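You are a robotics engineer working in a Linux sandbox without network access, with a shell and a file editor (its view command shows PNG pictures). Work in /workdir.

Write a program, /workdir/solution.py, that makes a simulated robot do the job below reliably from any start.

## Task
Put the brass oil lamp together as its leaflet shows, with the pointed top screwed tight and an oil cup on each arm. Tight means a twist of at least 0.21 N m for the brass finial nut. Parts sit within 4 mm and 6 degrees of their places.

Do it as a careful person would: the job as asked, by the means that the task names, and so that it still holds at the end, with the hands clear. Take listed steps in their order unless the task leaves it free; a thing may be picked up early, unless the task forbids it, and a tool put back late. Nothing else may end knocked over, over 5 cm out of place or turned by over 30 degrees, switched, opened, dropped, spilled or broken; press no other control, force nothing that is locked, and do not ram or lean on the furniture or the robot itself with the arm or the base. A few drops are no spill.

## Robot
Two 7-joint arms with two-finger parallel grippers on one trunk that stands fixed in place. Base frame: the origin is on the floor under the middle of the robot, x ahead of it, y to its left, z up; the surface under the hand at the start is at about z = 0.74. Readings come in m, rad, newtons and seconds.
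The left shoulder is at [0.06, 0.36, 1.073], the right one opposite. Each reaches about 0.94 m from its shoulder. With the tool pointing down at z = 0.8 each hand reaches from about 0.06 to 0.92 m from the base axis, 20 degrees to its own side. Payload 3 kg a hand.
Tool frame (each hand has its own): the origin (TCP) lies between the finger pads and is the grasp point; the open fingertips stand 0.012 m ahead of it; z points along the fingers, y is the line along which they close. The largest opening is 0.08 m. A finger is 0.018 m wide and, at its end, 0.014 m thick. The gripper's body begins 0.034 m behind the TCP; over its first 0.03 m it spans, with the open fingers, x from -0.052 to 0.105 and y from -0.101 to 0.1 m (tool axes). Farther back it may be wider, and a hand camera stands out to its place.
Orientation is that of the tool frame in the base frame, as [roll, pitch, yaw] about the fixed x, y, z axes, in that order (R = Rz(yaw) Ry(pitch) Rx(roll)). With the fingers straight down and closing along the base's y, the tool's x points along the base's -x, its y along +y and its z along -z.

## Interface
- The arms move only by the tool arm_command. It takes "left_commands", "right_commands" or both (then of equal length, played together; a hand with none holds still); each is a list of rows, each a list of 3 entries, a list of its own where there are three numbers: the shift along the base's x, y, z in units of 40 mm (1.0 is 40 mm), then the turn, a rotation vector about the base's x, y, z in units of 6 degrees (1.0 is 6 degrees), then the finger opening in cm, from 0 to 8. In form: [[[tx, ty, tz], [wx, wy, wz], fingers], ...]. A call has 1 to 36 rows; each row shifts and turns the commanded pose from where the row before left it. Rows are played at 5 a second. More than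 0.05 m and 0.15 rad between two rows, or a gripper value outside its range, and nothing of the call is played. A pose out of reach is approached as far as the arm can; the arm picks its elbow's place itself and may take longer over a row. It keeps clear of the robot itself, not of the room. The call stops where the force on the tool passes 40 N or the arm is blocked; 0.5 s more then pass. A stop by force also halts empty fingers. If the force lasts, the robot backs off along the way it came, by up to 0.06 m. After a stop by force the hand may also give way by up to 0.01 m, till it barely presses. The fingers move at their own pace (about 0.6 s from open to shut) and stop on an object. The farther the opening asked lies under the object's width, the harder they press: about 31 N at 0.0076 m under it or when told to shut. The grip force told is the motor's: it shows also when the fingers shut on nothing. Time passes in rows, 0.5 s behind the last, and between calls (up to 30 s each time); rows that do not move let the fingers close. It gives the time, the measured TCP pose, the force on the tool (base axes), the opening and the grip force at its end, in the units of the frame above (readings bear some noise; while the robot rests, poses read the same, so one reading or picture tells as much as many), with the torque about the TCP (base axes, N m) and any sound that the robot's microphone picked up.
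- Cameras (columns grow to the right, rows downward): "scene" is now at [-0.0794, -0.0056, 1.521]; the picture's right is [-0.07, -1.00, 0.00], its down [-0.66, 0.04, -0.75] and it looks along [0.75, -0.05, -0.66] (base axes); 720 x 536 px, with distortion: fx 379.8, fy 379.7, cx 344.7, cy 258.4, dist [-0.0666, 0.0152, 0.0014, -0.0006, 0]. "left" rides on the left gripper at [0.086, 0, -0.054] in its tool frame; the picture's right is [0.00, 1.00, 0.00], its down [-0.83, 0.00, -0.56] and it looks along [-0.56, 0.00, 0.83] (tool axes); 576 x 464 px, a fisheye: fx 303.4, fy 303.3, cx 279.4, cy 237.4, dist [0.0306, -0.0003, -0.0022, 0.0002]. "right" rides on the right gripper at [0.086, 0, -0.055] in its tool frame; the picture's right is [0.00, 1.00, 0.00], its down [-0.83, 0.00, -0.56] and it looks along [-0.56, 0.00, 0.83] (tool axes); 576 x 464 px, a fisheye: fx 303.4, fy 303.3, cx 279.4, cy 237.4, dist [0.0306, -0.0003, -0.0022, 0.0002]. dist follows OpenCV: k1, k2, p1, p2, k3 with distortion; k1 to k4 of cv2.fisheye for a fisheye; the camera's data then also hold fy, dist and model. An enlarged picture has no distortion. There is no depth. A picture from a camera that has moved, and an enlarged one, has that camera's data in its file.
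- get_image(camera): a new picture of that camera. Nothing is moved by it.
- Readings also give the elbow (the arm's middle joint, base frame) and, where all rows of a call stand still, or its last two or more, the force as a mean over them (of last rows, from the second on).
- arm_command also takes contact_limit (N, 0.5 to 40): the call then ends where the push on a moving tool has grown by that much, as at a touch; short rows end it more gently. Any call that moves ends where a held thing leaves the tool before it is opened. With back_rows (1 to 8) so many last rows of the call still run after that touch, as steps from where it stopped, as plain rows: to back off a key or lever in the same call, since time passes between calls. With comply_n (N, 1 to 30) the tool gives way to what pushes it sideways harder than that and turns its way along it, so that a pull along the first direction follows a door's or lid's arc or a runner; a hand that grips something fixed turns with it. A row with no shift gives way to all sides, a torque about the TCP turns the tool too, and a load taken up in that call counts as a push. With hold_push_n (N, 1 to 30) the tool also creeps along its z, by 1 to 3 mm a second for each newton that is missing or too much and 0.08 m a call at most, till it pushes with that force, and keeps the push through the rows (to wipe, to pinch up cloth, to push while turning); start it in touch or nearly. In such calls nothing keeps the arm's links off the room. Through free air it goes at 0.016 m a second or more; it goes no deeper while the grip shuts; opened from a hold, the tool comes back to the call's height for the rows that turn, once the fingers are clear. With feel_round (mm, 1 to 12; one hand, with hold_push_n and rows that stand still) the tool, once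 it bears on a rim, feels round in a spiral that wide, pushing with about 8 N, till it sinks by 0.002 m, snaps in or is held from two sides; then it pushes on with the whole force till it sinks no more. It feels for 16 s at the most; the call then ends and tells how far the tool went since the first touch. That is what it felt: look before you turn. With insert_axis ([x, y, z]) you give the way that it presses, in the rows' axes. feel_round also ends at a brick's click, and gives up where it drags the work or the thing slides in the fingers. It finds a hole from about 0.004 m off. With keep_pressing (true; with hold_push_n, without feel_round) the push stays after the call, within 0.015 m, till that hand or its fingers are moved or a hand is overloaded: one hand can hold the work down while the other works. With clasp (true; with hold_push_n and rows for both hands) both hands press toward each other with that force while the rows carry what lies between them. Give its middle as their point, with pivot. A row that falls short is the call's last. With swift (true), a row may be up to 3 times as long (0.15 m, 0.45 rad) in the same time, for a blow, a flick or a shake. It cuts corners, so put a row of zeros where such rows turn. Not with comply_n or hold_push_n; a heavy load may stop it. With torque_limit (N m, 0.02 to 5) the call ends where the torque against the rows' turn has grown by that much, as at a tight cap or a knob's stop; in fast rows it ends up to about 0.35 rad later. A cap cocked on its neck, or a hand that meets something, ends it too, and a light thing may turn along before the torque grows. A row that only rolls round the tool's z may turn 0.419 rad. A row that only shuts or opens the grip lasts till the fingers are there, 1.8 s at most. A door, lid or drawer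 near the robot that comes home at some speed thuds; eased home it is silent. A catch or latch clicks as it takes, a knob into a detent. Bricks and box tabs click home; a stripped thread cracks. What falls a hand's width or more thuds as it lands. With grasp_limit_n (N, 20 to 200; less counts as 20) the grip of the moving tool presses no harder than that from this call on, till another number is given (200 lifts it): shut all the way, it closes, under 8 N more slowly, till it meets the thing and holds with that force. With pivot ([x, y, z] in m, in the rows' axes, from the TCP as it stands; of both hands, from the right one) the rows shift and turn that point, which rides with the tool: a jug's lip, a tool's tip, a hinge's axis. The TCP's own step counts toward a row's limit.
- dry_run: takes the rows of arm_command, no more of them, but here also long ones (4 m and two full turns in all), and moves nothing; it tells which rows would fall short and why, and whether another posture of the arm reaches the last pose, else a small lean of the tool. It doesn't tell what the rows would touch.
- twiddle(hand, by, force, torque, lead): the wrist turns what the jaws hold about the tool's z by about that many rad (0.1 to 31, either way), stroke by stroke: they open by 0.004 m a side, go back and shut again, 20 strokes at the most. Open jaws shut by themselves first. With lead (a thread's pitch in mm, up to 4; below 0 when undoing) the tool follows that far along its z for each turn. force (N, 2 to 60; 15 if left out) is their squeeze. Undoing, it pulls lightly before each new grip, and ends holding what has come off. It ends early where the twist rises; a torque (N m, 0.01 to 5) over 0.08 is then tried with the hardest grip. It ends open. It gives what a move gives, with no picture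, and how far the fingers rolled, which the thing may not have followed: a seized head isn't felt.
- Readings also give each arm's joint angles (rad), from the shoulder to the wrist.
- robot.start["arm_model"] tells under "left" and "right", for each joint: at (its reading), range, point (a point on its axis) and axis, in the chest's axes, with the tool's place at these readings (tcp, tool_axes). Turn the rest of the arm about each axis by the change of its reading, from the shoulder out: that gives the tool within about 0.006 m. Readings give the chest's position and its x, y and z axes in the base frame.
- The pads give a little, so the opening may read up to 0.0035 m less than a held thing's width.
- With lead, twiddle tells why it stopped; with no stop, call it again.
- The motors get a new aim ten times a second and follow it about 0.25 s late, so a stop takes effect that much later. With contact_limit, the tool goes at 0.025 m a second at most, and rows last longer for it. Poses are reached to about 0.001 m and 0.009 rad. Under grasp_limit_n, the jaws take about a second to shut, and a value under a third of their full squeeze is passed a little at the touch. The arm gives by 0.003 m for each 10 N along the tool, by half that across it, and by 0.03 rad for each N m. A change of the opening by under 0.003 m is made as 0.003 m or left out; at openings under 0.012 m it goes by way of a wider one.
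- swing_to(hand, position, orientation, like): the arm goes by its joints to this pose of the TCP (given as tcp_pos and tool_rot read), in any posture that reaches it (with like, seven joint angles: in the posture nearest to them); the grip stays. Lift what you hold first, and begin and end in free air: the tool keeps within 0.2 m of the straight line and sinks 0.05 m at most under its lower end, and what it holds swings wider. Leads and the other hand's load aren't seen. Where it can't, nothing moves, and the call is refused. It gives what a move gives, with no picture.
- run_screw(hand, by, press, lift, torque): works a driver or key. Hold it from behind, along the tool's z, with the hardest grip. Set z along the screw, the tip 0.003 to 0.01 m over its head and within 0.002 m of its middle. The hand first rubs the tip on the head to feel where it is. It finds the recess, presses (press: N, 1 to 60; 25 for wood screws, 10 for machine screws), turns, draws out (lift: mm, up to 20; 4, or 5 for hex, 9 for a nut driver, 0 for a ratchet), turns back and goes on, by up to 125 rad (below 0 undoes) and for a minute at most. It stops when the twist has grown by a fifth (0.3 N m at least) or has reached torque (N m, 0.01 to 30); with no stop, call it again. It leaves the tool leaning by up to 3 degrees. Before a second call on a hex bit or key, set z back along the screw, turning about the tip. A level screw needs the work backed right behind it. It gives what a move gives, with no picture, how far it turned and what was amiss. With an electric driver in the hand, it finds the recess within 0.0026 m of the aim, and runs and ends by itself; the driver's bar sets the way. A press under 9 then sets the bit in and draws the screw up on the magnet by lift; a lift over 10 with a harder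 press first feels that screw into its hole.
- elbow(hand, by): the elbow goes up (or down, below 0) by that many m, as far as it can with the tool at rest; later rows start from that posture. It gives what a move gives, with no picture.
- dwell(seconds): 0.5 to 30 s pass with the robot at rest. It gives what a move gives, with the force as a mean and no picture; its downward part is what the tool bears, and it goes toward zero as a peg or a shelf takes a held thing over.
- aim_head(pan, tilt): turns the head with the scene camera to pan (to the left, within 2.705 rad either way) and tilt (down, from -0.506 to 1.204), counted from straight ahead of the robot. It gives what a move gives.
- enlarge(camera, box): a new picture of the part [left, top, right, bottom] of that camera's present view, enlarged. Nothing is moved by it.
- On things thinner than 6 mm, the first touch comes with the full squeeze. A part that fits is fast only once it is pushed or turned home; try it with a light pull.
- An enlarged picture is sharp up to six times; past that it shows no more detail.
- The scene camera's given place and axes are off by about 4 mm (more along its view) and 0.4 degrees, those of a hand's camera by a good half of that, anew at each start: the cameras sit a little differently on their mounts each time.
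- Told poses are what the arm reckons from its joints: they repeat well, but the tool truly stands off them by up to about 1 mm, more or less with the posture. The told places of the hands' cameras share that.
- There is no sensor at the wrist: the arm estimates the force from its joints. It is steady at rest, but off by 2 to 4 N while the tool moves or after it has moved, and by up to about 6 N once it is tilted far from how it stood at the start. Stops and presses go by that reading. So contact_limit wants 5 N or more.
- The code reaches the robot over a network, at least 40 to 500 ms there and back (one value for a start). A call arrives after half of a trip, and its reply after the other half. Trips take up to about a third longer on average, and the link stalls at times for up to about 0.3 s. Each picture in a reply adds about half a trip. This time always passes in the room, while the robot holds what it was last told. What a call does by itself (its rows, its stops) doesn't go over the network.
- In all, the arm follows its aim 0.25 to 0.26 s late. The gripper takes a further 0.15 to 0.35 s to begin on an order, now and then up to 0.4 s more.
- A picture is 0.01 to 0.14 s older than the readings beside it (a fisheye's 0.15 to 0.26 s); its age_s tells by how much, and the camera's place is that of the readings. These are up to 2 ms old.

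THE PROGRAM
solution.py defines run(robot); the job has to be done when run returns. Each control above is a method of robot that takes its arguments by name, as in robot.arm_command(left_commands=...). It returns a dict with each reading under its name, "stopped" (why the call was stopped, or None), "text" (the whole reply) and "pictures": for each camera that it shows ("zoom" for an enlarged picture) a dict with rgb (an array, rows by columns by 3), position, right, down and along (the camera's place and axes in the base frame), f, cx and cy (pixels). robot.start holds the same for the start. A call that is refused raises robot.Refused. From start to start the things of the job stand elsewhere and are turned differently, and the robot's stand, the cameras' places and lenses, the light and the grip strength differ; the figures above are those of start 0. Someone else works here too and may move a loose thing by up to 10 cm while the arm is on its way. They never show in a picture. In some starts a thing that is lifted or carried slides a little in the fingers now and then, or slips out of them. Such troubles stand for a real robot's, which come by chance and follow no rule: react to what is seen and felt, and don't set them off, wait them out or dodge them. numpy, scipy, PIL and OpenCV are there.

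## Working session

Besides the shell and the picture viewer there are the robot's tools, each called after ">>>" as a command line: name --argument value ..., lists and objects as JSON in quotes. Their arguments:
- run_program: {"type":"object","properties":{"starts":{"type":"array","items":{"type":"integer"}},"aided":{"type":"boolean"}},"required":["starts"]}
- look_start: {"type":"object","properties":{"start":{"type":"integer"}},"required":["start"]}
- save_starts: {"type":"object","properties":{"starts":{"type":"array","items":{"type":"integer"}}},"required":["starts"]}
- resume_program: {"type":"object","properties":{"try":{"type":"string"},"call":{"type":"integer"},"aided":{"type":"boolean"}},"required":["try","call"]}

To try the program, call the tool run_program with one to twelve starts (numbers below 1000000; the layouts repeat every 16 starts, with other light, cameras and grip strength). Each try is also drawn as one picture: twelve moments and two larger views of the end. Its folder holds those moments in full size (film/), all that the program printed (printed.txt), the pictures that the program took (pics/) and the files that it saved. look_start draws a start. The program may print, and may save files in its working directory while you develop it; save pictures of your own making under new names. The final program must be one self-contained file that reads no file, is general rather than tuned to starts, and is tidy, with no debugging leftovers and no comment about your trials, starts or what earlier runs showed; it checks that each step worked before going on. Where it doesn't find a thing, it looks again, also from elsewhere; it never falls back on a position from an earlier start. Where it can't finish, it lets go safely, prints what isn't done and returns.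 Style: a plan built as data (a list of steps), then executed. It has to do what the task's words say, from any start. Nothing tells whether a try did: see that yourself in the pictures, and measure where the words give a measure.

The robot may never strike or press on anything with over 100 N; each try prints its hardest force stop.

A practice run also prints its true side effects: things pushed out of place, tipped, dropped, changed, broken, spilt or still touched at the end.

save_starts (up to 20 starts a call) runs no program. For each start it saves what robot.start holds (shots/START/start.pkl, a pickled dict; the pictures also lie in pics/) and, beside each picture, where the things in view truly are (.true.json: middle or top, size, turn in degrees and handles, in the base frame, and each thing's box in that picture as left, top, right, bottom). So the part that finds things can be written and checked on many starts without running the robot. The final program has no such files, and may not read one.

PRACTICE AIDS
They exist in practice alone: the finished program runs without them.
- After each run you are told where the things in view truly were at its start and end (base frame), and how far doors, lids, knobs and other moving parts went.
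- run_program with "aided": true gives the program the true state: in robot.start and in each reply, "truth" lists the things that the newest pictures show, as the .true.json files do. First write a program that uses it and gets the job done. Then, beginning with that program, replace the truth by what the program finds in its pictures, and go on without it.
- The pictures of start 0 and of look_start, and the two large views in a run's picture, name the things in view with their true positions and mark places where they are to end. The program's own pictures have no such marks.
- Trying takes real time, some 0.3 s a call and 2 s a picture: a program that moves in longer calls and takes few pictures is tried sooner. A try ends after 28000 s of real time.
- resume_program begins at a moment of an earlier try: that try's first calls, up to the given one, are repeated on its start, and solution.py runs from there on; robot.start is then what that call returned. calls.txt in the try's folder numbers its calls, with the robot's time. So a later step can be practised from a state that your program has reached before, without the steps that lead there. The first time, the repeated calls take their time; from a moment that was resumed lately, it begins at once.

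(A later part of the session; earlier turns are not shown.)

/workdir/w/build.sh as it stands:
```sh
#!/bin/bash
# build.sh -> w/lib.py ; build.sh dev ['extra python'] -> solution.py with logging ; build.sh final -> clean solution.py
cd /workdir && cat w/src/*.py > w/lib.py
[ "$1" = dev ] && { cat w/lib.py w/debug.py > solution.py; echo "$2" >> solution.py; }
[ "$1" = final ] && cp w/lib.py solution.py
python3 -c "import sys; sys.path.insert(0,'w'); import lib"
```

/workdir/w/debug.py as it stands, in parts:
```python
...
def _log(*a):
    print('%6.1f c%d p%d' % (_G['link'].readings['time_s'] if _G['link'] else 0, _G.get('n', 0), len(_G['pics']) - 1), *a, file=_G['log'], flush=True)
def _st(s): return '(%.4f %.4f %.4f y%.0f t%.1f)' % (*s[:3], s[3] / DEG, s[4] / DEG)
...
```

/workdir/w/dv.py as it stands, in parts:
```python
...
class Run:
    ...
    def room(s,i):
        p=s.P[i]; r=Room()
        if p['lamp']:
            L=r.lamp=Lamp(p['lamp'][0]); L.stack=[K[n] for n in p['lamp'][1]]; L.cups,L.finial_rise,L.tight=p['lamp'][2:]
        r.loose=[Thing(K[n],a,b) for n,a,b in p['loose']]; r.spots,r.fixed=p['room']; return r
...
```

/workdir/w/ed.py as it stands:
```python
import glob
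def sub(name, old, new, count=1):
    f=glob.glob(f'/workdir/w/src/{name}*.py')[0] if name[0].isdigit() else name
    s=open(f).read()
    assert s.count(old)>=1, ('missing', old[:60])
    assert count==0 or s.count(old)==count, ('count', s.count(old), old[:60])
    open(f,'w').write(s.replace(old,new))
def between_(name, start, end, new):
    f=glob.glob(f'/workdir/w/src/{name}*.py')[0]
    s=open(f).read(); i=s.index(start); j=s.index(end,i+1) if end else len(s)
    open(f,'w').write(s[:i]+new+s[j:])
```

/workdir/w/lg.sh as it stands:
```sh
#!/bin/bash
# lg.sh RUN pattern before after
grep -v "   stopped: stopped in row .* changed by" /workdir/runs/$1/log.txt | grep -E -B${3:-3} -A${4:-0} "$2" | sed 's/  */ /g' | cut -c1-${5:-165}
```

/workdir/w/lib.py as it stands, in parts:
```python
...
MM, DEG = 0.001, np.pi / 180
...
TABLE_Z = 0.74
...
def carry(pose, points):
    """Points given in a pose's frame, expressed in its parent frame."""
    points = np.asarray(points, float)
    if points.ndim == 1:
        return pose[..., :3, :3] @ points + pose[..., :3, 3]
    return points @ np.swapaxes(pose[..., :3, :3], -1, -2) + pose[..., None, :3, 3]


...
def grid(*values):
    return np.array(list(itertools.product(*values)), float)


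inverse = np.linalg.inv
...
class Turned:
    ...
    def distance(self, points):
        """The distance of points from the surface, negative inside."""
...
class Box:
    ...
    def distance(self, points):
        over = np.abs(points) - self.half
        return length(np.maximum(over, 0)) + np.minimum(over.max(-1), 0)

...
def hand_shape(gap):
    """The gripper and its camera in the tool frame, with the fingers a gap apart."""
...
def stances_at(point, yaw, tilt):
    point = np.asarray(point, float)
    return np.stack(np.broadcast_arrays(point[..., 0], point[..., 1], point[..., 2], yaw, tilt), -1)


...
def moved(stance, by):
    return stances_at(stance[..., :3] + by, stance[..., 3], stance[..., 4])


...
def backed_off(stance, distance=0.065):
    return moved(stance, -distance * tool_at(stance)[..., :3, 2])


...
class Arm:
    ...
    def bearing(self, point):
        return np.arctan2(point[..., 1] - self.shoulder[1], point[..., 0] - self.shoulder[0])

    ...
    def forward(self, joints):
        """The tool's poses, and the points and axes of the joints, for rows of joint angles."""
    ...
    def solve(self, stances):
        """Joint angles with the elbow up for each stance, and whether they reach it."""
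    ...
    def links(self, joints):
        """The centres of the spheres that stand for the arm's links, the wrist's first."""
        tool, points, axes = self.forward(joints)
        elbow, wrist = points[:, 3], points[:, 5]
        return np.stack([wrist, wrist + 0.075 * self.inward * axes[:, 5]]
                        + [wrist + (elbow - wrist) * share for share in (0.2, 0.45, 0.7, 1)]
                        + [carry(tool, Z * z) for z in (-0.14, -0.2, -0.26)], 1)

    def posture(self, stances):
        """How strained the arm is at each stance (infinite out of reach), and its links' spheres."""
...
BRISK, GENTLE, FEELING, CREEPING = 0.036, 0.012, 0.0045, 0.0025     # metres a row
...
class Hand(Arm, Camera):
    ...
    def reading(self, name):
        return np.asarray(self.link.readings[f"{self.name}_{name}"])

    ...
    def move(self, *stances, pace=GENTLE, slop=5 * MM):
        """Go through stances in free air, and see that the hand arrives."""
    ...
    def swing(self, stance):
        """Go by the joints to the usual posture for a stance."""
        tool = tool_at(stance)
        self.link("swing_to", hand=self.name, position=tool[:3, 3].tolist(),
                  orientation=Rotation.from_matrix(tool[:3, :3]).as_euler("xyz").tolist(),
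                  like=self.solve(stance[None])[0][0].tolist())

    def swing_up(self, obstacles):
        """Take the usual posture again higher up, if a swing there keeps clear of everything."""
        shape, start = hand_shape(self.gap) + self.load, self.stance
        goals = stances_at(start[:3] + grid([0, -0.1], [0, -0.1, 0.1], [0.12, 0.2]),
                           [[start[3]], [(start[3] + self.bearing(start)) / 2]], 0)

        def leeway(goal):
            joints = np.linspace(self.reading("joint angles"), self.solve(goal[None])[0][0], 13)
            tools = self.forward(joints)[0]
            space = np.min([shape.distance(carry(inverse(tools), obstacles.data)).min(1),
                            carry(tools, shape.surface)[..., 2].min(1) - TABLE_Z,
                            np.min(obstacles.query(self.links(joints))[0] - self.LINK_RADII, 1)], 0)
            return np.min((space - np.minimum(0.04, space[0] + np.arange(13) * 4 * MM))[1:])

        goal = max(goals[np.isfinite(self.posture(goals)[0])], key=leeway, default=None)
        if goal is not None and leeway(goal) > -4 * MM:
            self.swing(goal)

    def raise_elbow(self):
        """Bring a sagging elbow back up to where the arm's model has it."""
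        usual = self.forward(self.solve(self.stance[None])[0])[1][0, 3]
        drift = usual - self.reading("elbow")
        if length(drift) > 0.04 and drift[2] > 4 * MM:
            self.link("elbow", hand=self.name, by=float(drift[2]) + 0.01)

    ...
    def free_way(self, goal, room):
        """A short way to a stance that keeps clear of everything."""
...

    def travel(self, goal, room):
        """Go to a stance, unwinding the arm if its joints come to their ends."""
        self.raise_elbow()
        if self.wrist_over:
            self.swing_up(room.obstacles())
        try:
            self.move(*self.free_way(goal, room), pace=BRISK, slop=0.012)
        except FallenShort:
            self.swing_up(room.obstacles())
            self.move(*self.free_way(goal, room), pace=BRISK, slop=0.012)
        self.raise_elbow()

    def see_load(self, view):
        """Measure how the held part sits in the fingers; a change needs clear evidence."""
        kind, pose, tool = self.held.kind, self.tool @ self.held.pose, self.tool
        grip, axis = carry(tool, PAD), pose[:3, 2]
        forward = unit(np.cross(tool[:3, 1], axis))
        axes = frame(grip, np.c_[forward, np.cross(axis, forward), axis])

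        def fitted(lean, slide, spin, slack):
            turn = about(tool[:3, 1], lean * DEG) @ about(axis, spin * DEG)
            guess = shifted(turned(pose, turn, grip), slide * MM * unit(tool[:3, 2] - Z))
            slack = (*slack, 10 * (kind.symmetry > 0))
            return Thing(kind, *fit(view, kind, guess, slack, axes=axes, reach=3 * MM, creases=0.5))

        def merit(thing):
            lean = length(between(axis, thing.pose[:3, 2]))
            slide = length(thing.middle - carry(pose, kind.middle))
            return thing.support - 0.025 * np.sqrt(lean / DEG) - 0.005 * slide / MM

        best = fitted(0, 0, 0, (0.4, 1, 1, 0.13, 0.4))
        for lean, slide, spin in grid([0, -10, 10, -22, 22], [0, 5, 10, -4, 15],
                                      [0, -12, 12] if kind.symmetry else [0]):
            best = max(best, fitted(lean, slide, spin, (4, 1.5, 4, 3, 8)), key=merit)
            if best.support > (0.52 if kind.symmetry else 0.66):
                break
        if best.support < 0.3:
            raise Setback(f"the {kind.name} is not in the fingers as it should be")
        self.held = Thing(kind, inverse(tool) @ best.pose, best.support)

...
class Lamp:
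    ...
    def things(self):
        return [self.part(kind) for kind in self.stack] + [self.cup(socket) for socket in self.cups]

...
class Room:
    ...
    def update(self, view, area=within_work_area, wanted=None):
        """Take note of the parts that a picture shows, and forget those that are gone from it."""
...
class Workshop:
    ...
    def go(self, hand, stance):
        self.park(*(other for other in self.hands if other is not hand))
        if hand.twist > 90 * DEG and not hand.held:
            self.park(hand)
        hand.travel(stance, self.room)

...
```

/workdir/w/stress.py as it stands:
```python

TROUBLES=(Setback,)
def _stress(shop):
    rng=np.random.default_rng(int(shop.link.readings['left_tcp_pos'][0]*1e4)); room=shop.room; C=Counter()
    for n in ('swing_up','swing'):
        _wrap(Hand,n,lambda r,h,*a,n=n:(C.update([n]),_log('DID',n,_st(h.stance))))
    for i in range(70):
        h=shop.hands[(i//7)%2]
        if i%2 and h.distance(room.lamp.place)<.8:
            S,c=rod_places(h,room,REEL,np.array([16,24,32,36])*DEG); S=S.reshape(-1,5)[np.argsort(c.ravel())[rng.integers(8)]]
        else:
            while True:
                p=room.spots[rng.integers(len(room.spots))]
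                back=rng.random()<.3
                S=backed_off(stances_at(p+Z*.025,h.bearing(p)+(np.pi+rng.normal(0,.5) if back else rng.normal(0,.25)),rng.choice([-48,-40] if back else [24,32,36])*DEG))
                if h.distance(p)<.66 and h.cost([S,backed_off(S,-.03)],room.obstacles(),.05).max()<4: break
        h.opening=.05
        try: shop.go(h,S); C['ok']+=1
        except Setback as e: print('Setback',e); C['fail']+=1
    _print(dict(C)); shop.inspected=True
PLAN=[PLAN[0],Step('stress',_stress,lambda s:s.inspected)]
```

```bash
cd /workdir/w; python3 - <<'E'
from ed import *
sub('50','''(start[3] + self.bearing(start)) / 2]], 0)
''','''(start[3] + self.bearing(start)) / 2]], 0).reshape(-1, 5)
''')
E
cd ..; w/lg.sh 037_start12 'slipped' 8 0 170 | head -12; w/build.sh dev 'TROUBLES=(Setback,)
Hand.wrist_over=property(lambda h: bool(h.held) and h.stance[2]<.87)
_wrap(Hand,"swing_up",lambda r,h,*a:_log("DID swing_up",_st(h.stance)))'
```

```text
 11.8 c9 p2 ## Next: put the bell collar on the rod.
 11.8 c9 p2 PICK bell collar right (0.5909 0.0680 0.7670 y60 t32.0) cost 0.0
 28.3 c10 p2 move r (0.5743 0.0383 0.8217 y60 t32.2) off [ 0.7 0.2 -0.5] F [-0.7 1.4 -1.2] gap 0.0471 q [ 0.2 0.7 0.5 2.1 0.1 -0.1 -0.7]
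 28.3 c11 p3 found bell collar [0.591 0.064] 0.75; oil cup [0.712 0.107] 0.43; vase stem [0.622 0.159] 0.44
 46.2 c12 p3 move r (0.5784 0.0435 0.8096 y60 t32.2) off [-0.3 0.2 0.2] F [-1.1 0.9 -1.7] gap 0.0471
 49.3 c13 p3 move r (0.5913 0.0657 0.7674 y60 t31.8) off [-0.6 -0.6 0.4] F [-0.8 1.1 -0.7] gap 0.0471
 50.9 c14 p3 shut 0.0243 32.0 [-1.6 1.5 -1.4]
 52.2 c15 p3 stopped: stopped in row 5 (right hand): the held thing left the tool; the commanded pose is now the measured one
 52.2 c15 p3 SETBACK in follow the bell collar slipped out of the fingers
 52.2 c15 p3 ## Setback: the bell collar slipped out of the fingers.
```

>>> run_program --starts '[12]' --aided true

```text
start 12: the program ran to its end; ended at 1120 s after 382 calls; force stops 0; side effects: none; picture: runs/038_start12/film.png
truly, at the start (base frame, m): brass lamp foot middle [0.735, -0.005, 0.859], turned 179.0 degrees; brass bell collar middle [0.591, 0.066, 0.753], turned -140.0 degrees; brass drip dish middle [0.819, 0.167, 0.753], turned 89.0 degrees; brass vase stem middle [0.623, 0.162, 0.765], turned -149.0 degrees; copper ball bead middle [0.868, 0.274, 0.753], turned 55.0 degrees; five-armed brass bracket middle [0.757, -0.261, 0.752], turned -34.0 degrees; copper reel stem middle [0.729, 0.211, 0.756], turned 88.0 degrees; brass oil cup middle [0.712, 0.108, 0.755], turned 96.0 degrees; brass oil cup middle [0.542, -0.264, 0.755], turned 167.0 degrees; brass oil cup middle [0.553, -0.2, 0.755], turned -175.0 degrees; brass oil cup middle [0.616, -0.24, 0.758], turned 180.0 degrees; brass oil cup middle [0.846, -0.067, 0.755], turned -8.0 degrees; brass finial nut middle [0.551, 0.226, 0.752], turned -169.0 degrees; drilled cup rail middle [0.617, -0.168, 0.747],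 turned -90.0 degrees
truly, at the end (base frame, m): brass lamp foot middle [0.739, -0.082, 0.859], turned 177.0 degrees; brass bell collar middle [0.739, -0.081, 0.795], turned -99.0 degrees; brass drip dish middle [0.739, -0.081, 0.821], turned 110.0 degrees; brass vase stem middle [0.738, -0.083, 0.859], turned -163.0 degrees; copper ball bead middle [0.738, -0.082, 0.897], turned 19.0 degrees; five-armed brass bracket middle [0.735, -0.077, 0.922], turned 35.0 degrees; copper reel stem middle [0.739, -0.082, 0.95], turned 82.0 degrees; brass oil cup middle [0.776, -0.033, 0.926], turned 36.0 degrees; brass oil cup middle [0.679, -0.101, 0.926], turned 167.0 degrees; brass oil cup middle [0.738, -0.145, 0.926], turned -177.0 degrees; brass oil cup middle [0.703, -0.031, 0.926], turned -135.0 degrees; brass oil cup middle [0.797, -0.103, 0.926], turned -154.0 degrees; brass finial nut middle [0.739, -0.082, 0.992], turned 147.0 degrees
Setback: the fingers met something on their way to the oil cup.
The lamp is assembled.
```

```bash
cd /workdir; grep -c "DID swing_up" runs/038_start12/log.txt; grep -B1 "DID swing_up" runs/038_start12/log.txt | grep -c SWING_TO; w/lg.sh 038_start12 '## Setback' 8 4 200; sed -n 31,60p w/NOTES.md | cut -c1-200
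```

```text
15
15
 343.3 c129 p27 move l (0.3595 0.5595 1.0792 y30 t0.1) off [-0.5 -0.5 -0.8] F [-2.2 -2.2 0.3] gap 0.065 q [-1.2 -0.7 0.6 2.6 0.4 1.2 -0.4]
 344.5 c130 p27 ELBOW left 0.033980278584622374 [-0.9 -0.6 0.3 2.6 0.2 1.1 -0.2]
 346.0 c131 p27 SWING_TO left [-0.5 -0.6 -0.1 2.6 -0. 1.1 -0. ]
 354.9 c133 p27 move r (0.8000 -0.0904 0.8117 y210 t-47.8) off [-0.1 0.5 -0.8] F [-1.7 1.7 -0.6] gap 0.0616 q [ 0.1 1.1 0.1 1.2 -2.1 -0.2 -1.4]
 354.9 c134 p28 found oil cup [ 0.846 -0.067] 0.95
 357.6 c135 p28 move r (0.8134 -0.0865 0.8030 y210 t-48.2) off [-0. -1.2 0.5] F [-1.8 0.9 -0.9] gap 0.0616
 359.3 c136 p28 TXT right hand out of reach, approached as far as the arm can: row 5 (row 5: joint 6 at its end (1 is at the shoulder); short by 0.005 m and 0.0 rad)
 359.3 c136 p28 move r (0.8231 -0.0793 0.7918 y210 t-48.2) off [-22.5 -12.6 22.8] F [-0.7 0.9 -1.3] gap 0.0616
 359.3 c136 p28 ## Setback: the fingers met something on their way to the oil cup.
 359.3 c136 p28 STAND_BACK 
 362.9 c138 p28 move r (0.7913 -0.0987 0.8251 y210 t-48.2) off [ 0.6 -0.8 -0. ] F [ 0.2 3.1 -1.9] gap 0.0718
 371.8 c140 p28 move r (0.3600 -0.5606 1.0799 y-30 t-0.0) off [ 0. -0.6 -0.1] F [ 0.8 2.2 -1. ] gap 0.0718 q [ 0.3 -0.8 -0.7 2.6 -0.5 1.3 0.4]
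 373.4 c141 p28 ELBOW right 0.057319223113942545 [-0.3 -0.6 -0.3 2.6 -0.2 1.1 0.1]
```

```bash
cd /workdir/w; python3 - <<'E'
from ed import *
between_('50','    def swing_up(','    def raise_elbow','''    def unwind(self, room, tilt):
        """Swing up into the usual posture; returns False if no such swing keeps clear of things."""
        shape, start, obstacles = hand_shape(self.gap) + self.load, self.stance, room.obstacles()
        places = start[:3] + grid([0.04 if tilt else 0.12, 0.2], [0, -0.1, 0.1], [0, -0.1])[:, ::-1]
        yaws = [[start[3]], [(start[3] + self.bearing(start)) / 2]]
        goals = stances_at(places, yaws, tilt).reshape(-1, 5)
        for goal in goals[np.isfinite(self.posture(goals)[0])]:
            joints = np.linspace(self.reading("joint angles"), self.solve(goal[None])[0][0], 13)
            tools = self.forward(joints)[0]
            space = np.min([shape.distance(carry(inverse(tools), obstacles.data)).min(1),
                            carry(tools, shape.surface)[..., 2].min(1) - TABLE_Z,
                            np.min(obstacles.query(self.links(joints))[0] - self.LINK_RADII, 1)], 0)
            if np.all(space > np.minimum(0.035, space[0] + np.arange(-1, 12) * 3 * MM)):
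                self.swing(goal)
                return True
        return False

''')
between_('50','    def travel(','    def see_load','''    def travel(self, goal, room):
        """Go to a stance, unwinding the arm where its wrist turns over or a joint comes to its end."""
        def set_out():
            self.move(*self.free_way(goal, room), pace=BRISK, slop=0.012)
            self.raise_elbow()

        self.raise_elbow()
        if self.wrist_over:
            self.unwind(room, tilt=0)
        try:
            set_out()
        except FallenShort:
            self.unwind(room, tilt=0)
            set_out()
        if self.wrist_over and self.unwind(room, tilt=goal[4]):
            set_out()

''')
sub('stress.py',"('swing_up','swing')","('unwind',)")
sub('stress.py',"lambda r,h,*a,n=n:(C.update([n]),_log('DID',n,_st(h.stance)))","lambda r,h,*a,n=n,**k:(C.update([(n,r,bool(k['tilt']))]),_log('DID',n,r,k,_st(h.stance)))")
sub('stress.py',"rng.random()<.3","rng.random()<.6")
sub('stress.py',"h.distance(p)<.66","h.distance(p)<(.85 if back else .6)")
sub('stress.py',"range(70)","range(120)")
sub('stress.py',"try: shop.go(h,S); C['ok']+=1","""try:
            shop.go(h,S); C['over']+=int(h.wrist_over)
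            if S[2]<.9: h.move(backed_off(S,-.03)); h.move(moved(S,Z*.01))
            C['ok']+=1""")
E
cd ..; w/build.sh dev "$(cat w/stress.py)"
```

```text
(no output)
```

>>> run_program --starts '[2,12,7]' --aided true

```text
start 2: the program ran to its end; ended at 1473 s after 445 calls; force stops 1, the hardest at 93 N; side effects: none; picture: runs/039_start2/film.png
truly, at the start (base frame, m): brass lamp foot middle [0.793, -0.156, 0.859], turned 135.0 degrees; brass bell collar middle [0.413, 0.009, 0.753], turned 126.0 degrees; brass drip dish middle [0.747, 0.081, 0.753], turned 55.0 degrees; brass vase stem middle [0.502, -0.103, 0.765], turned 166.0 degrees; copper ball bead middle [0.628, -0.185, 0.753], turned -16.0 degrees; five-armed brass bracket middle [0.918, -0.284, 0.752], turned 64.0 degrees; copper reel stem middle [0.604, -0.086, 0.756], turned 130.0 degrees; brass oil cup middle [0.78, -0.426, 0.755], turned -119.0 degrees; brass oil cup middle [0.686, -0.365, 0.755], turned 15.0 degrees; brass oil cup middle [0.814, -0.361, 0.758], turned -135.0 degrees; brass oil cup middle [0.648, -0.298, 0.755], turned -70.0 degrees; brass oil cup middle [0.838, -0.481, 0.755], turned 16.0 degrees; brass finial nut middle [0.638, 0.232, 0.752], turned 135.0 degrees
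truly, at the end (base frame, m): brass lamp foot middle [0.793, -0.156, 0.859], turned 135.0 degrees; brass bell collar middle [0.413, 0.009, 0.753], turned 126.0 degrees; brass drip dish middle [0.747, 0.081, 0.753], turned 55.0 degrees; brass vase stem middle [0.502, -0.103, 0.765], turned 166.0 degrees; copper ball bead middle [0.628, -0.185, 0.753], turned -16.0 degrees; five-armed brass bracket middle [0.918, -0.284, 0.752], turned 64.0 degrees; copper reel stem middle [0.604, -0.086, 0.756], turned 130.0 degrees; brass oil cup middle [0.78, -0.426, 0.755], turned -119.0 degrees; brass oil cup middle [0.686, -0.365, 0.755], turned 15.0 degrees; brass oil cup middle [0.814, -0.361, 0.758], turned -135.0 degrees; brass oil cup middle [0.648, -0.298, 0.755], turned -70.0 degrees; brass oil cup middle [0.838, -0.481, 0.755], turned 16.0 degrees; brass finial nut middle [0.638, 0.232, 0.752], turned 135.0 degrees; drilled cup rail middle [0.814, -0.361, 0.747], turned -45.0 degrees; oil lamp leaflet middle [1.073, -0.048, 0.873], turned -27.0 degrees
Setback the left arm was stopped: stopped in row 34 (left hand): the force on the tool passed its limit at 93 N (the readings are from after the stop); the commanded pose is now the measured one
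Setback the left hand fell short of its place
Setback the left arm was stopped: stopped in row 4 (left hand): the arm was blocked; the commanded pose is now the measured one
Setback the left arm was stopped: stopped in row 1 (left hand): the arm was blocked (hand on something outside); the commanded pose is now the measured one
{'over': 3, 'ok': 116, ('unwind', True, True): 6, ('unwind', True, False): 5, 'fail': 4}
The lamp is assembled.

start 12: the program ran to its end; ended at 1265 s after 370 calls; force stops 0; side effects: none; picture: runs/039_start12/film.png
truly, at the start (base frame, m): brass lamp foot middle [0.735, -0.005, 0.859], turned 179.0 degrees; brass bell collar middle [0.591, 0.066, 0.753], turned -140.0 degrees; brass drip dish middle [0.819, 0.167, 0.753], turned 89.0 degrees; brass vase stem middle [0.623, 0.162, 0.765], turned -149.0 degrees; copper ball bead middle [0.868, 0.274, 0.753], turned 55.0 degrees; five-armed brass bracket middle [0.757, -0.261, 0.752], turned -34.0 degrees; copper reel stem middle [0.729, 0.211, 0.756], turned 88.0 degrees; brass oil cup middle [0.712, 0.108, 0.755], turned 96.0 degrees; brass oil cup middle [0.542, -0.264, 0.755], turned 167.0 degrees; brass oil cup middle [0.553, -0.2, 0.755], turned -175.0 degrees; brass oil cup middle [0.616, -0.24, 0.758], turned 180.0 degrees; brass oil cup middle [0.846, -0.067, 0.755], turned -8.0 degrees; brass finial nut middle [0.551, 0.226, 0.752], turned -169.0 degrees; drilled cup rail middle [0.617, -0.168, 0.747], turned -90.0 degrees
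truly, at the end (base frame, m): brass lamp foot middle [0.735, -0.005, 0.859], turned 179.0 degrees; brass bell collar middle [0.591, 0.066, 0.753], turned -140.0 degrees; brass drip dish middle [0.819, 0.167, 0.753], turned 89.0 degrees; brass vase stem middle [0.623, 0.162, 0.765], turned -149.0 degrees; copper ball bead middle [0.868, 0.274, 0.753], turned 55.0 degrees; five-armed brass bracket middle [0.757, -0.261, 0.752], turned -34.0 degrees; copper reel stem middle [0.729, 0.211, 0.756], turned 88.0 degrees; brass oil cup middle [0.712, 0.108, 0.755], turned 96.0 degrees; brass oil cup middle [0.542, -0.264, 0.755], turned 167.0 degrees; brass oil cup middle [0.553, -0.2, 0.755], turned -175.0 degrees; brass oil cup middle [0.616, -0.24, 0.758], turned 180.0 degrees; brass oil cup middle [0.846, -0.067, 0.755], turned -8.0 degrees; brass finial nut middle [0.551, 0.226, 0.752], turned -169.0 degrees; drilled cup rail middle [0.617, -0.168, 0.747], turned -90.0 degrees; oil lamp leaflet middle [1.005, -0.124, 0.873], turned -89.0 degrees
{'over': 2, 'ok': 120, ('unwind', True, True): 2, ('unwind', True, False): 2}
The lamp is assembled.

start 7: the program ran to its end; ended at 1494 s after 472 calls; force stops 0; side effects: none; picture: runs/039_start7/film.png
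truly, at the start (base frame, m): brass lamp foot middle [0.753, 0.053, 0.859], turned -160.0 degrees; brass bell collar middle [0.798, 0.426, 0.753], turned 60.0 degrees; brass drip dish middle [0.701, 0.23, 0.753], turned -100.0 degrees; brass vase stem middle [0.586, 0.304, 0.765], turned -73.0 degrees; copper ball bead middle [0.587, 0.11, 0.753], turned 86.0 degrees; five-armed brass bracket middle [0.817, -0.154, 0.752], turned -91.0 degrees; copper reel stem middle [0.707, 0.38, 0.756], turned 132.0 degrees; brass oil cup middle [0.557, -0.031, 0.755], turned -179.0 degrees; brass oil cup middle [0.551, -0.197, 0.755], turned 24.0 degrees; brass oil cup middle [0.642, -0.404, 0.755], turned -172.0 degrees; brass oil cup middle [0.623, -0.202, 0.758], turned 180.0 degrees; brass oil cup middle [0.792, -0.331, 0.755], turned 168.0 degrees; brass finial nut middle [0.943, 0.28, 0.752], turned 78.0 degrees; drilled cup rail middle [0.623, -0.13, 0.747], turned -90.0 degrees
truly, at the end (base frame, m): brass lamp foot middle [0.753, 0.053, 0.859], turned -160.0 degrees; brass bell collar middle [0.798, 0.426, 0.753], turned 60.0 degrees; brass drip dish middle [0.701, 0.23, 0.753], turned -100.0 degrees; brass vase stem middle [0.586, 0.304, 0.765], turned -73.0 degrees; copper ball bead middle [0.587, 0.11, 0.753], turned 86.0 degrees; five-armed brass bracket middle [0.817, -0.154, 0.752], turned -91.0 degrees; copper reel stem middle [0.707, 0.38, 0.756], turned 132.0 degrees; brass oil cup middle [0.557, -0.031, 0.755], turned -179.0 degrees; brass oil cup middle [0.551, -0.197, 0.755], turned 24.0 degrees; brass oil cup middle [0.629, -0.348, 0.753], turned -170.0 degrees; brass oil cup middle [0.623, -0.202, 0.758], turned 180.0 degrees; brass oil cup middle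 [0.792, -0.331, 0.755], turned 168.0 degrees; brass finial nut middle [0.943, 0.28, 0.752], turned 78.0 degrees; yellow t-shirt middle [0.772, -0.791, 0.766], its own corners (two of the hem, then the upper outer ends) [[0.79, -0.799, 0.741], [0.756, -0.741, 0.741], [0.734, -0.705, 0.745], [0.838, -0.864, 0.741]], the middle of its top edge [0.771, -0.676, 0.741], 24% lying open
{'over': 4, 'ok': 120, ('unwind', True, True): 13, ('unwind', True, False): 9}
The lamp is assembled.
```

```bash
cd /workdir; w/lg.sh 039_start2 '## Setback' 7 2 200 | grep -v SETBACK
```

```text
 171.4 c59 p2 ELBOW right 0.02001968645152851 [ 0.6 0.6 -0.4 1.4 0.1 0.9 0.5]
 172.4 c60 p2 ELBOW right 0.01432511619855891 [ 0.6 0.6 -0.4 1.4 0.1 0.9 0.5]
 177.2 c61 p2 move r (0.3591 -0.5597 1.0805 y-30 t-0.1) off [-0.9 0.3 0.5] F [ 0.2 0.5 -1.9] gap 0.05 q [ 0.2 -0.8 -0.6 2.6 -0.5 1.2 0.3]
 178.6 c62 p2 ELBOW right 0.042362045917099904 [-0.2 -0.6 -0.3 2.6 -0.2 1.2 0.1]
 180.0 c63 p2 SWING_TO right [-0.5 -0.6 -0.1 2.6 -0. 1.1 -0. ]
 187.4 c64 p2 stopped: stopped in row 34 (left hand): the force on the tool passed its limit at 93 N (the readings are from after the stop); the commanded pose is now the me
 187.4 c64 p2 TOUCH l (0.7556 0.5184 0.8236 y-174 t-38.1) off [-15.7 -1.6 8.8] F [1.6 0.7 0.1] gap 0.05 q [-0.4 0.8 0. 1.7 -1.4 -0.2 -2. ]
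 187.4 c64 p2 ## Setback the left arm was stopped: stopped in row 34 (left hand): the force on the tool passed its limit at 93 N (the readings are from after the stop); the commanded pose is now the m
 191.3 c65 p2 move l (0.5951 0.1104 0.8141 y-186 t-39.8) off [-1.4 0.5 -0.7] F [ 1.7 0.4 -0.2] gap 0.05 q [ 1.2 0.8 -0.8 2.4 -0.3 -0.4 -2.2]
 192.8 c66 p2 ELBOW left 0.05986164809237681 [ 1. 0.7 -0.5 2.4 0.2 -0.4 -2.7]
--
1298.1 c410 p2 move l (0.5021 -0.1365 0.8149 y-210 t-39.9) off [ 0. -0.9 0.1] F [ 1.7 1.3 -0.2] gap 0.05 q [ 0.5 0.7 0.3 1.9 -2. 0.3 -1.1]
1300.0 c411 p2 move l (0.5194 -0.1447 0.7913 y-211 t-39.9) off [ 0.7 0.7 -0.5] F [1.3 0.5 1. ] gap 0.05
1302.1 c412 p2 move l (0.5018 -0.1359 0.8253 y-211 t-39.9) off [-0.3 -0.3 0.5] F [ 1.5 0.2 -2.1] gap 0.05
1314.9 c414 p2 move l (0.7248 0.0029 0.8087 y106 t-48.3) off [-0.3 0.7 0.2] F [ 0.2 -0.9 -0.4] gap 0.05 q [0.2 0.9 0.2 1.6 1.3 0.5 1.1]
1316.8 c415 p2 move l (0.7319 -0.0195 0.7884 y-254 t-47.6) off [ 0.8 -0.3 -0. ] F [ 1.3 1.4 -0.4] gap 0.05
1352.9 c420 p2 move l (0.7205 -0.0115 0.7993 y-175 t-48.3) off [ -4.6 -13.8 -19.2] F [2.1 1.5 0. ] gap 0.05
1426.0 c430 p2 move l (0.6522 0.2211 0.8420 y-112 t-31.4) off [-72.9 218.8 23.5] F [1.3 0.5 2.3] gap 0.05
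1426.0 c430 p2 ## Setback the left hand fell short of its place
1427.0 c431 p2 ELBOW left 0.10584633213735527 [ 0.9 0.9 -0.6 1.5 2.9 -0.6 2.1]
1427.0 c431 p2 TXT left hand out of reach, approached as far as the arm can: row 1
1433.1 c432 p2 SWING_TO left [ 0.2 0.3 -0. 2. 0. 0.9 -1.7]
1433.1 c432 p2 DID unwind True {'tilt': 0} (0.6517 0.2213 0.9622 y-113 t-0.0)
1437.4 c433 p2 move l (0.7008 0.1983 0.8144 y-204 t-40.0) off [ 0.8 0.4 -0.4] F [1.3 1.2 0.8] gap 0.05 q [ 0.4 0.8 -0.4 2. -0.9 -0.5 -2.3]
1439.3 c434 p2 move l (0.7178 0.1896 0.7919 y-204 t-40.1) off [ 0.2 -0.4 0.1] F [0.9 1. 0.3] gap 0.05
1441.4 c435 p2 move l (0.6998 0.1983 0.8254 y-204 t-40.0) off [-0.2 0.4 0.6] F [ 2.3 -0.1 0.2] gap 0.05
1451.0 c437 p2 stopped: stopped in row 4 (left hand): the arm was blocked; the commanded pose is now the measured one
1451.0 c437 p2 TOUCH l (0.6719 0.3646 0.8165 y33 t-46.1) off [-30.3 -58.3 8. ] F [ 0.2 -1.4 1.1] gap 0.05 q [ 0.4 1.3 -0.9 1.1 1. 2. 0.1]
1451.0 c437 p2 ## Setback the left arm was stopped: stopped in row 4 (left hand): the arm was blocked; the commanded pose is now the measured one
1452.2 c438 p2 stopped: stopped (left hand): the arm was blocked (hand on something outside); the commanded pose is now the measured one
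1452.2 c438 p2 ELBOW left 0.054345793430054405 [ 0.3 1.2 -0.7 1.1 0.9 1.9 0.1]
1452.2 c438 p2 TXT left hand out of reach, approached as far as the arm can: row 1
1454.5 c439 p2 stopped: stopped in row 1 (left hand): the arm was blocked (hand on something outside); the commanded pose is now the measured one
1454.5 c439 p2 TOUCH l (0.6637 0.3551 0.8170 y32 t-46.3) off [227.8 384.4 8.5] F [ 0.7 -0.5 -0.2] gap 0.05 q [ 0.2 1.1 -0.5 1.2 0.7 1.8 0.2]
1454.5 c439 p2 ## Setback the left arm was stopped: stopped in row 1 (left hand): the arm was blocked (hand on something outside); the commanded pose is now the measured one
1455.8 c440 p2 ELBOW left 0.023323079997974887 [ 0. 1. -0.2 1.2 0.5 1.7 0.3]
1459.9 c441 p2 move l (0.5390 0.2531 0.8250 y-23 t24.1) off [ 0.4 -0.3 0.6] F [2. 0.4 0.7] gap 0.05 q [-0.2 0.4 0.5 2.6 0.3 -0.2 -0.5]
```

View /workdir/runs/039_start2/film.png

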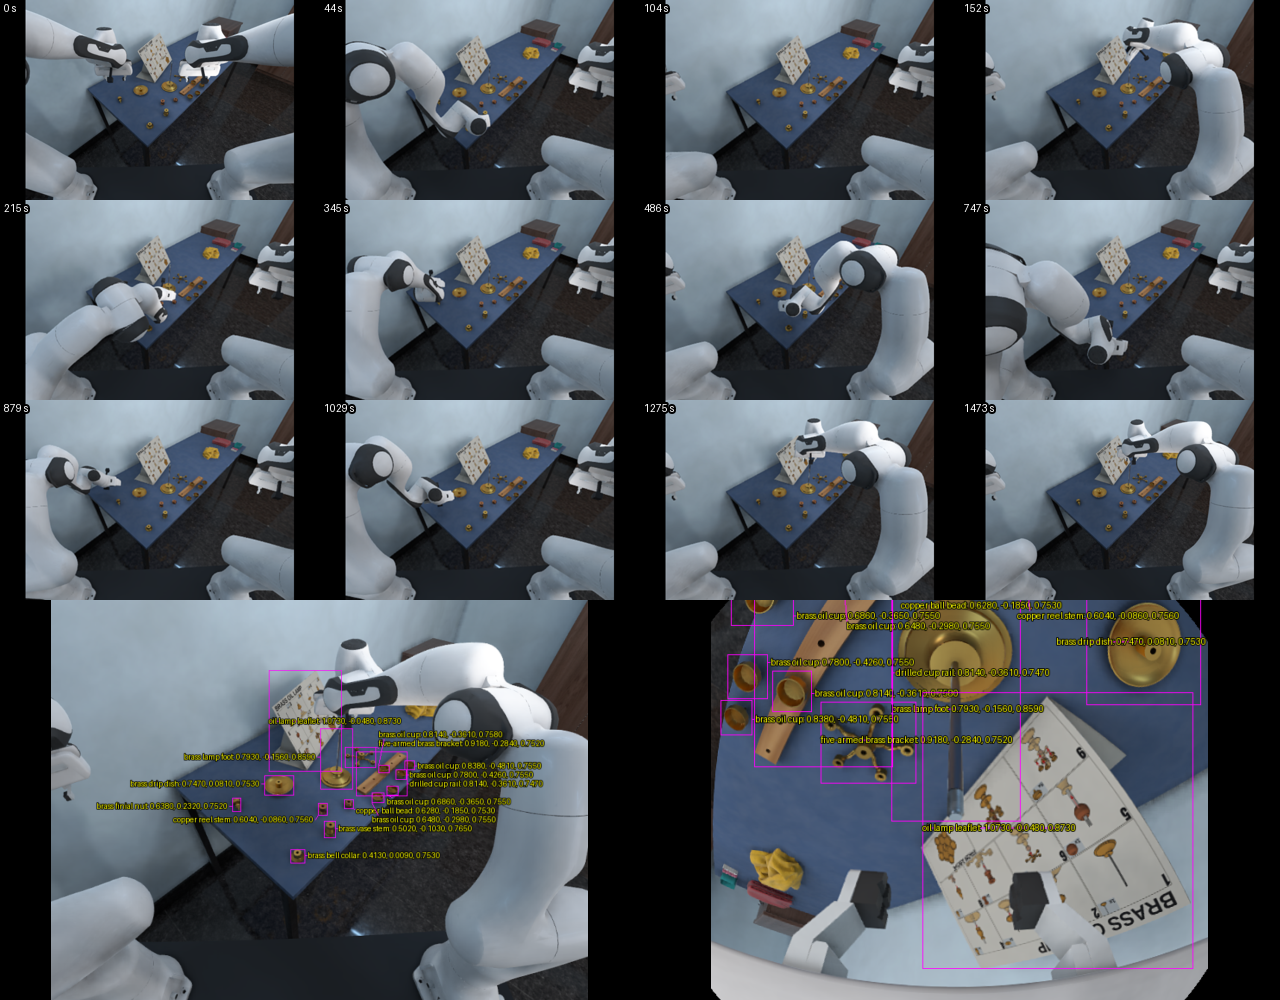

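```bash
cd /workdir; grep -n "^def furniture" -A32 w/src/30_vision.py; grep -n "^def within_work_area" -A4 w/src/30_vision.py; grep -n "^def materials" -A22 w/src/30_vision.py; cat w/tp.py | head -40; ls shots | tr '\n' ' '; cat w/dv.py
```

```text
380:def furniture(view, things):
381-    """The spots where nothing fixed stands on the table, and points on what does stand there."""
382-    masks = materials(view)
383-    top = view.table_top(masks)
384-    other = (masks["table"] < 0.5) & ~view.silhouette(combined(things), 8 * MM)
385-    spots = grid(np.arange(0.25, 1.2, 0.0125), np.arange(-0.7, 0.7, 0.0125), [TABLE_Z])
386-    spots = spots[within_work_area(spots)]
387-
388-    def covers(mask, points):
389-        solid = cv2.morphologyEx(np.float32(mask), cv2.MORPH_OPEN, np.ones((5, 5)))
390-        return sample(solid, view.project(points)) > 0.5
391-
392-    # What is wooden lies flat; what is pale is taken to be as tall as the picture allows.
393-    taken = covers(other & top, spots[None])[0]
394-    columns = spots + np.arange(0, 0.3, 0.02)[:, None, None] * Z
395-    tall = np.logical_and.accumulate(covers(masks["table"] < 0.5, columns))
396-    tall &= covers(other & top & (masks["warm"] < 0.5), spots[None])
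397-    inner = cKDTree(spots[~tall[0]]).query(spots)[0] > 0.02
398-    return (spots[covers(top, spots[None])[0] & ~taken],
399-            np.vstack([spots[taken & ~inner] + 14 * MM * Z, columns[tall & ~inner]]))
400-
237:def within_work_area(points):
238-    return (points[..., 0] > 0.25) & (length(points[..., :2]) < 1.16) & (np.abs(points[..., 1]) < 0.7)
239-
240-
241-def slide_into_place(view, mask, shape, pose, radius):
227:def materials(view):
228-    """For each pixel, how much it looks like brass, copper, any metal or wood, and the table."""
229-    yellowness, redness = tints(view.rgb)
230-    warm = ramp(yellowness + redness, -0.05, 0.08) * ramp(view.rgb.sum(2), 0.2, 0.4)
231-    return {"brass": warm * ramp(yellowness - redness, 0.03, 0.09),
232-            "copper": warm * ramp(redness - yellowness, -0.02, 0.03),
233-            "warm": ramp(yellowness + redness, 0.08, 0.2),
234-            "table": ramp(yellowness + redness, -0.16, -0.22) * ramp(view.rgb.sum(2), 0.5, 0.9)}
235-
236-
237-def within_work_area(points):
238-    return (points[..., 0] > 0.25) & (length(points[..., :2]) < 1.16) & (np.abs(points[..., 1]) < 0.7)
239-
240-
241-def slide_into_place(view, mask, shape, pose, radius):
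242-    """The pose and quality of the best match to a mask of a shape slid about on the table."""
243-    points, outward, outline = visible_edges(view, shape.placed(pose), Shape([]), 4 * MM)
244-    if outline.sum() < 10:
245-        return pose, 0.0
246-    steps = np.arange(-radius, radius, 3 * MM)
247-    shifts = grid(steps, steps, [0])
248-    pixels = view.project(points[outline] + shifts[:, None])
249-    margin = outward[outline] * max(1.5, 2.5 * MM / view.pixel_size(pose[:3, 3]))
# offline plan check on true layouts
from dv import *
import types,time,lib
def shop_for(i):
    s=pickle.load(open(f'/workdir/shots/{i}/start.pkl','rb'))
    return Workshop(types.SimpleNamespace(start=s)),s
import json
def layout(i):
    T={}
    for f in glob.glob(f'/workdir/shots/{i}/pics/*.true.json')+glob.glob(f'/workdir/shots/{i}/*.true.json'):
        j=json.load(open(f))
        for t in (j if isinstance(j,list) else j['things']): T[tuple(t['centre'])]=t
    return list(T.values())
if __name__=='__main__':
  for i in sys.argv[1:]:
    t0=time.time(); shop,s=shop_for(i); room=shop.room; raw=layout(i); T=[t for t in map(true_thing,raw) if t]
    room.lamp=lamp=Lamp(frame([t for t in T if t.kind is FOOT][0].pose[:3,3])); room.loose=[t for t in T if t.kind is not FOOT]
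    v=shop.head.develop(s['pictures']['scene']); room.spots,room.fixed=furniture(v,T)
    hull=ConvexHull(room.spots[:,:2]).equations; G=grid(np.arange(.25,1.2,.0125),np.arange(-.7,.7,.0125),[TABLE_Z]); G=G[(G[:,:2]@hull[:,:2].T+hull[:,2]).max(1)<1e-6]
    F=[]
    for t in raw:
        if 'rail' in t['name']: F.append(carry(frame(t['centre'],about(Z,t['yaw']*DEG)),grid(np.arange(-.12,.121,.01),[-.015,0,.015],[.007])))
    room.fixed=np.vstack(F+[room.fixed[room.fixed[:,0]>1.0],[[1.5,0,.74]]]); room.spots=G[cKDTree(room.fixed[:,:2]).query(G[:,:2])[0]>.01]
    out=[f'L{i} n{len(room.loose)} {lamp.place[:2].round(2)}']
    def draw(hand,stance,st):
        lamp.pose=frame(st,lamp.pose[:3,:3]); out.append(f'MOVE{st[:2].round(2)}{hand.name[0]}{stance[4]/DEG:.0f}'); return True
    shop.draw_lamp=draw
    for kind in STACK[1:]+[CUP]*5:
        if kind is BRACKET: shop.place_lamp(); out.append('d=%.3f/%.3f'%tuple(h.distance(lamp.place) for h in shop.hands))
        c=sorted([t for t in room.loose if t.kind is kind],key=lambda c:-shop.lamp_hand.distance(c.middle))
        if not c: out.append('-'); lamp.stack+=[kind]*(kind is not CUP); continue
        th=c[0]; pl=socket_places if kind is CUP else rod_places
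        for _ in range(3):
            for th in c+c[:1]:
                d,ind=shop.rate_grasps(th,pl)
                if d or len(c)==1: break
            if not(not d and (th.upright or not ind) and shop.place_lamp(th)): break
        if d or ind:
            cost,g=min(d or ind,key=lambda o:o[0]); out.append('%s%s:%s%.0f/%.0f'%('' if d else 'RE-',kind.name.split()[-1][:4],g.hand.name[0],g.stance[4]/DEG,cost))
        else: out.append(('PINCH-' if any(fingertip_grasps(h,room,th) for h in shop.hands) else 'FAIL-')+kind.name)
0 1 10 1002 1003 11 12 13 14 15 16 17 18 19 2 20 20007 20009 21 22 23 25 3 34 39 4 5 50 6 7 8 9 import sys,os,pickle,glob; sys.path.insert(0,'/workdir/w')
from lib import *
from mont import mont
def tool(st,h): return frame(st[h+'_tcp_pos'],Rotation.from_euler('xyz',st[h+'_tool_rot']).as_matrix())
def load(r): return pickle.load(open(glob.glob('/workdir/runs/'+r+'/p.pkl')[0],'rb'))
def starts(): return [(i,pickle.load(open(f'/workdir/shots/{i}/start.pkl','rb'))) for i in sorted(os.listdir('/workdir/shots'),key=int)]
NAMES={'foot':FOOT,'collar':COLLAR,'dish':DISH,'vase':VASE,'bead':BEAD,'bracket':BRACKET,'reel':REEL,'finial':FINIAL,'oil cup':CUP}
def kind_of(n):
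    for k,v in NAMES.items():
        if k in n: return v
def dots(im,uv,col,s=1,o=(0,0),r=1):
    for u in uv: cv2.circle(im,tuple(np.int32(np.round(((u-o+.5)*s-.5)*16))),r*16,col,-1,cv2.LINE_AA,4)
def true_thing(t):
    k=kind_of(t['name'])
    if k is None: return
    R=about(Z,t['yaw']*DEG)@about(Y,t['tilt']*DEG)
    c=np.array(t['centre']); mid=Z*.119 if k is FOOT else Z*.015 if k is CUP else k.middle
    return Thing(k,frame(c-R@mid,R))
def handview(p,err,tc):
    h=p['cam']; st=p['state']; v=View.of(p); T=tool(st,h)
    v.camera=shifted(v.camera,T[:3,:3]@err); v.cover=hand_shape(st[h+'_finger_gap']).placed(T)
    c=v.table_colour(); v.balance(tc if c is None else tc*c.sum()/tc.sum()); return v,T
def calib(i):
    s=pickle.load(open(f'/workdir/shots/{i}/start.pkl','rb'))
    return {h:(mount_error(View.of(s['pictures'][h]),tool(s,h),s[h+'_finger_gap']),View.of(s['pictures'][h]).table_colour()) for h in ('left','right')}
def overlay(v,rgb,shape,pose,cover=Shape([]),W=460):
    pts,out,ol=visible_edges(v,shape.placed(pose),cover,min(4*v.pixel_size(pose[:3,3]),.003)); uv=v.project(pts)
    if len(uv)==0: return rgb
    lo=np.maximum(uv.min(0)-10,0).astype(int); hi=(uv.max(0)+10).astype(int); s=min(W/(hi-lo)[0],W*.77/(hi-lo)[1])
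    im=cv2.resize(rgb[lo[1]:hi[1],lo[0]:hi[0]],None,fx=s,fy=s,interpolation=cv2.INTER_CUBIC)
    dots(im,uv[ol],(255,0,0),s,lo); dots(im,uv[~ol],(0,255,0),s,lo); return im
def judge(found,truth,v,tol=.015):
    T=[t for t in map(true_thing,truth) if t]; out=[]; sup=[]
    for f in found:
        m=[t for t in T if t.kind is f.kind and length(t.middle-f.middle)<tol and abs(t.pose[2,2]-f.pose[2,2])<.2]
        if m: T.remove(m[0]); sup.append(round(f.support,2))
        else: out.append(f'FALSE {f.kind.name} {f.middle.round(2)} z{f.pose[2,2]:.1f} {f.support:.2f}')
    for t in T:
        S=t.shape.surface
        if v.shows(v.project(S)).mean()>.95 and v.cover.blocks(S,v.eye).mean()<.2: out.append(f'MISS {t.kind.name} {t.middle.round(2)} d{length(t.middle-v.eye):.2f}')
    return len(sup),min(sup,default=0),out
K={k.name:k for k in KINDS}
class Run:
    def __init__(s,name):
        s.P=load(name); st=s.start=pickle.load(open(f'/workdir/runs/{name}/start.pkl','rb'))
        s.C={h:(mount_error(View.of(st['pictures'][h]),tool(st,h),st[h+'_finger_gap']),View.of(st['pictures'][h]).table_colour()) for h in ('left','right')}
        s.sc=View.of(st['pictures']['scene']).table_colour()
    def view(s,i):
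        p=s.P[i]; v=View.of(p); h=p['cam']
        if h=='scene': v.camera=shifted(v.camera,p['offset']); return v.balance(s.sc)
        T=tool(p['state'],h); v.camera=shifted(v.camera,T[:3,:3]@s.C[h][0]); v.cover=hand_shape(p['state'][h+'_finger_gap']).placed(T); return v.balance(s.C[h][1])
    def room(s,i):
        p=s.P[i]; r=Room()
        if p['lamp']:
            L=r.lamp=Lamp(p['lamp'][0]); L.stack=[K[n] for n in p['lamp'][1]]; L.cups,L.finial_rise,L.tight=p['lamp'][2:]
        r.loose=[Thing(K[n],a,b) for n,a,b in p['loose']]; r.spots,r.fixed=p['room']; return r
    def truth(s,i): return [t for t in map(true_thing,s.P[i]['state']['truth']) if t]
```

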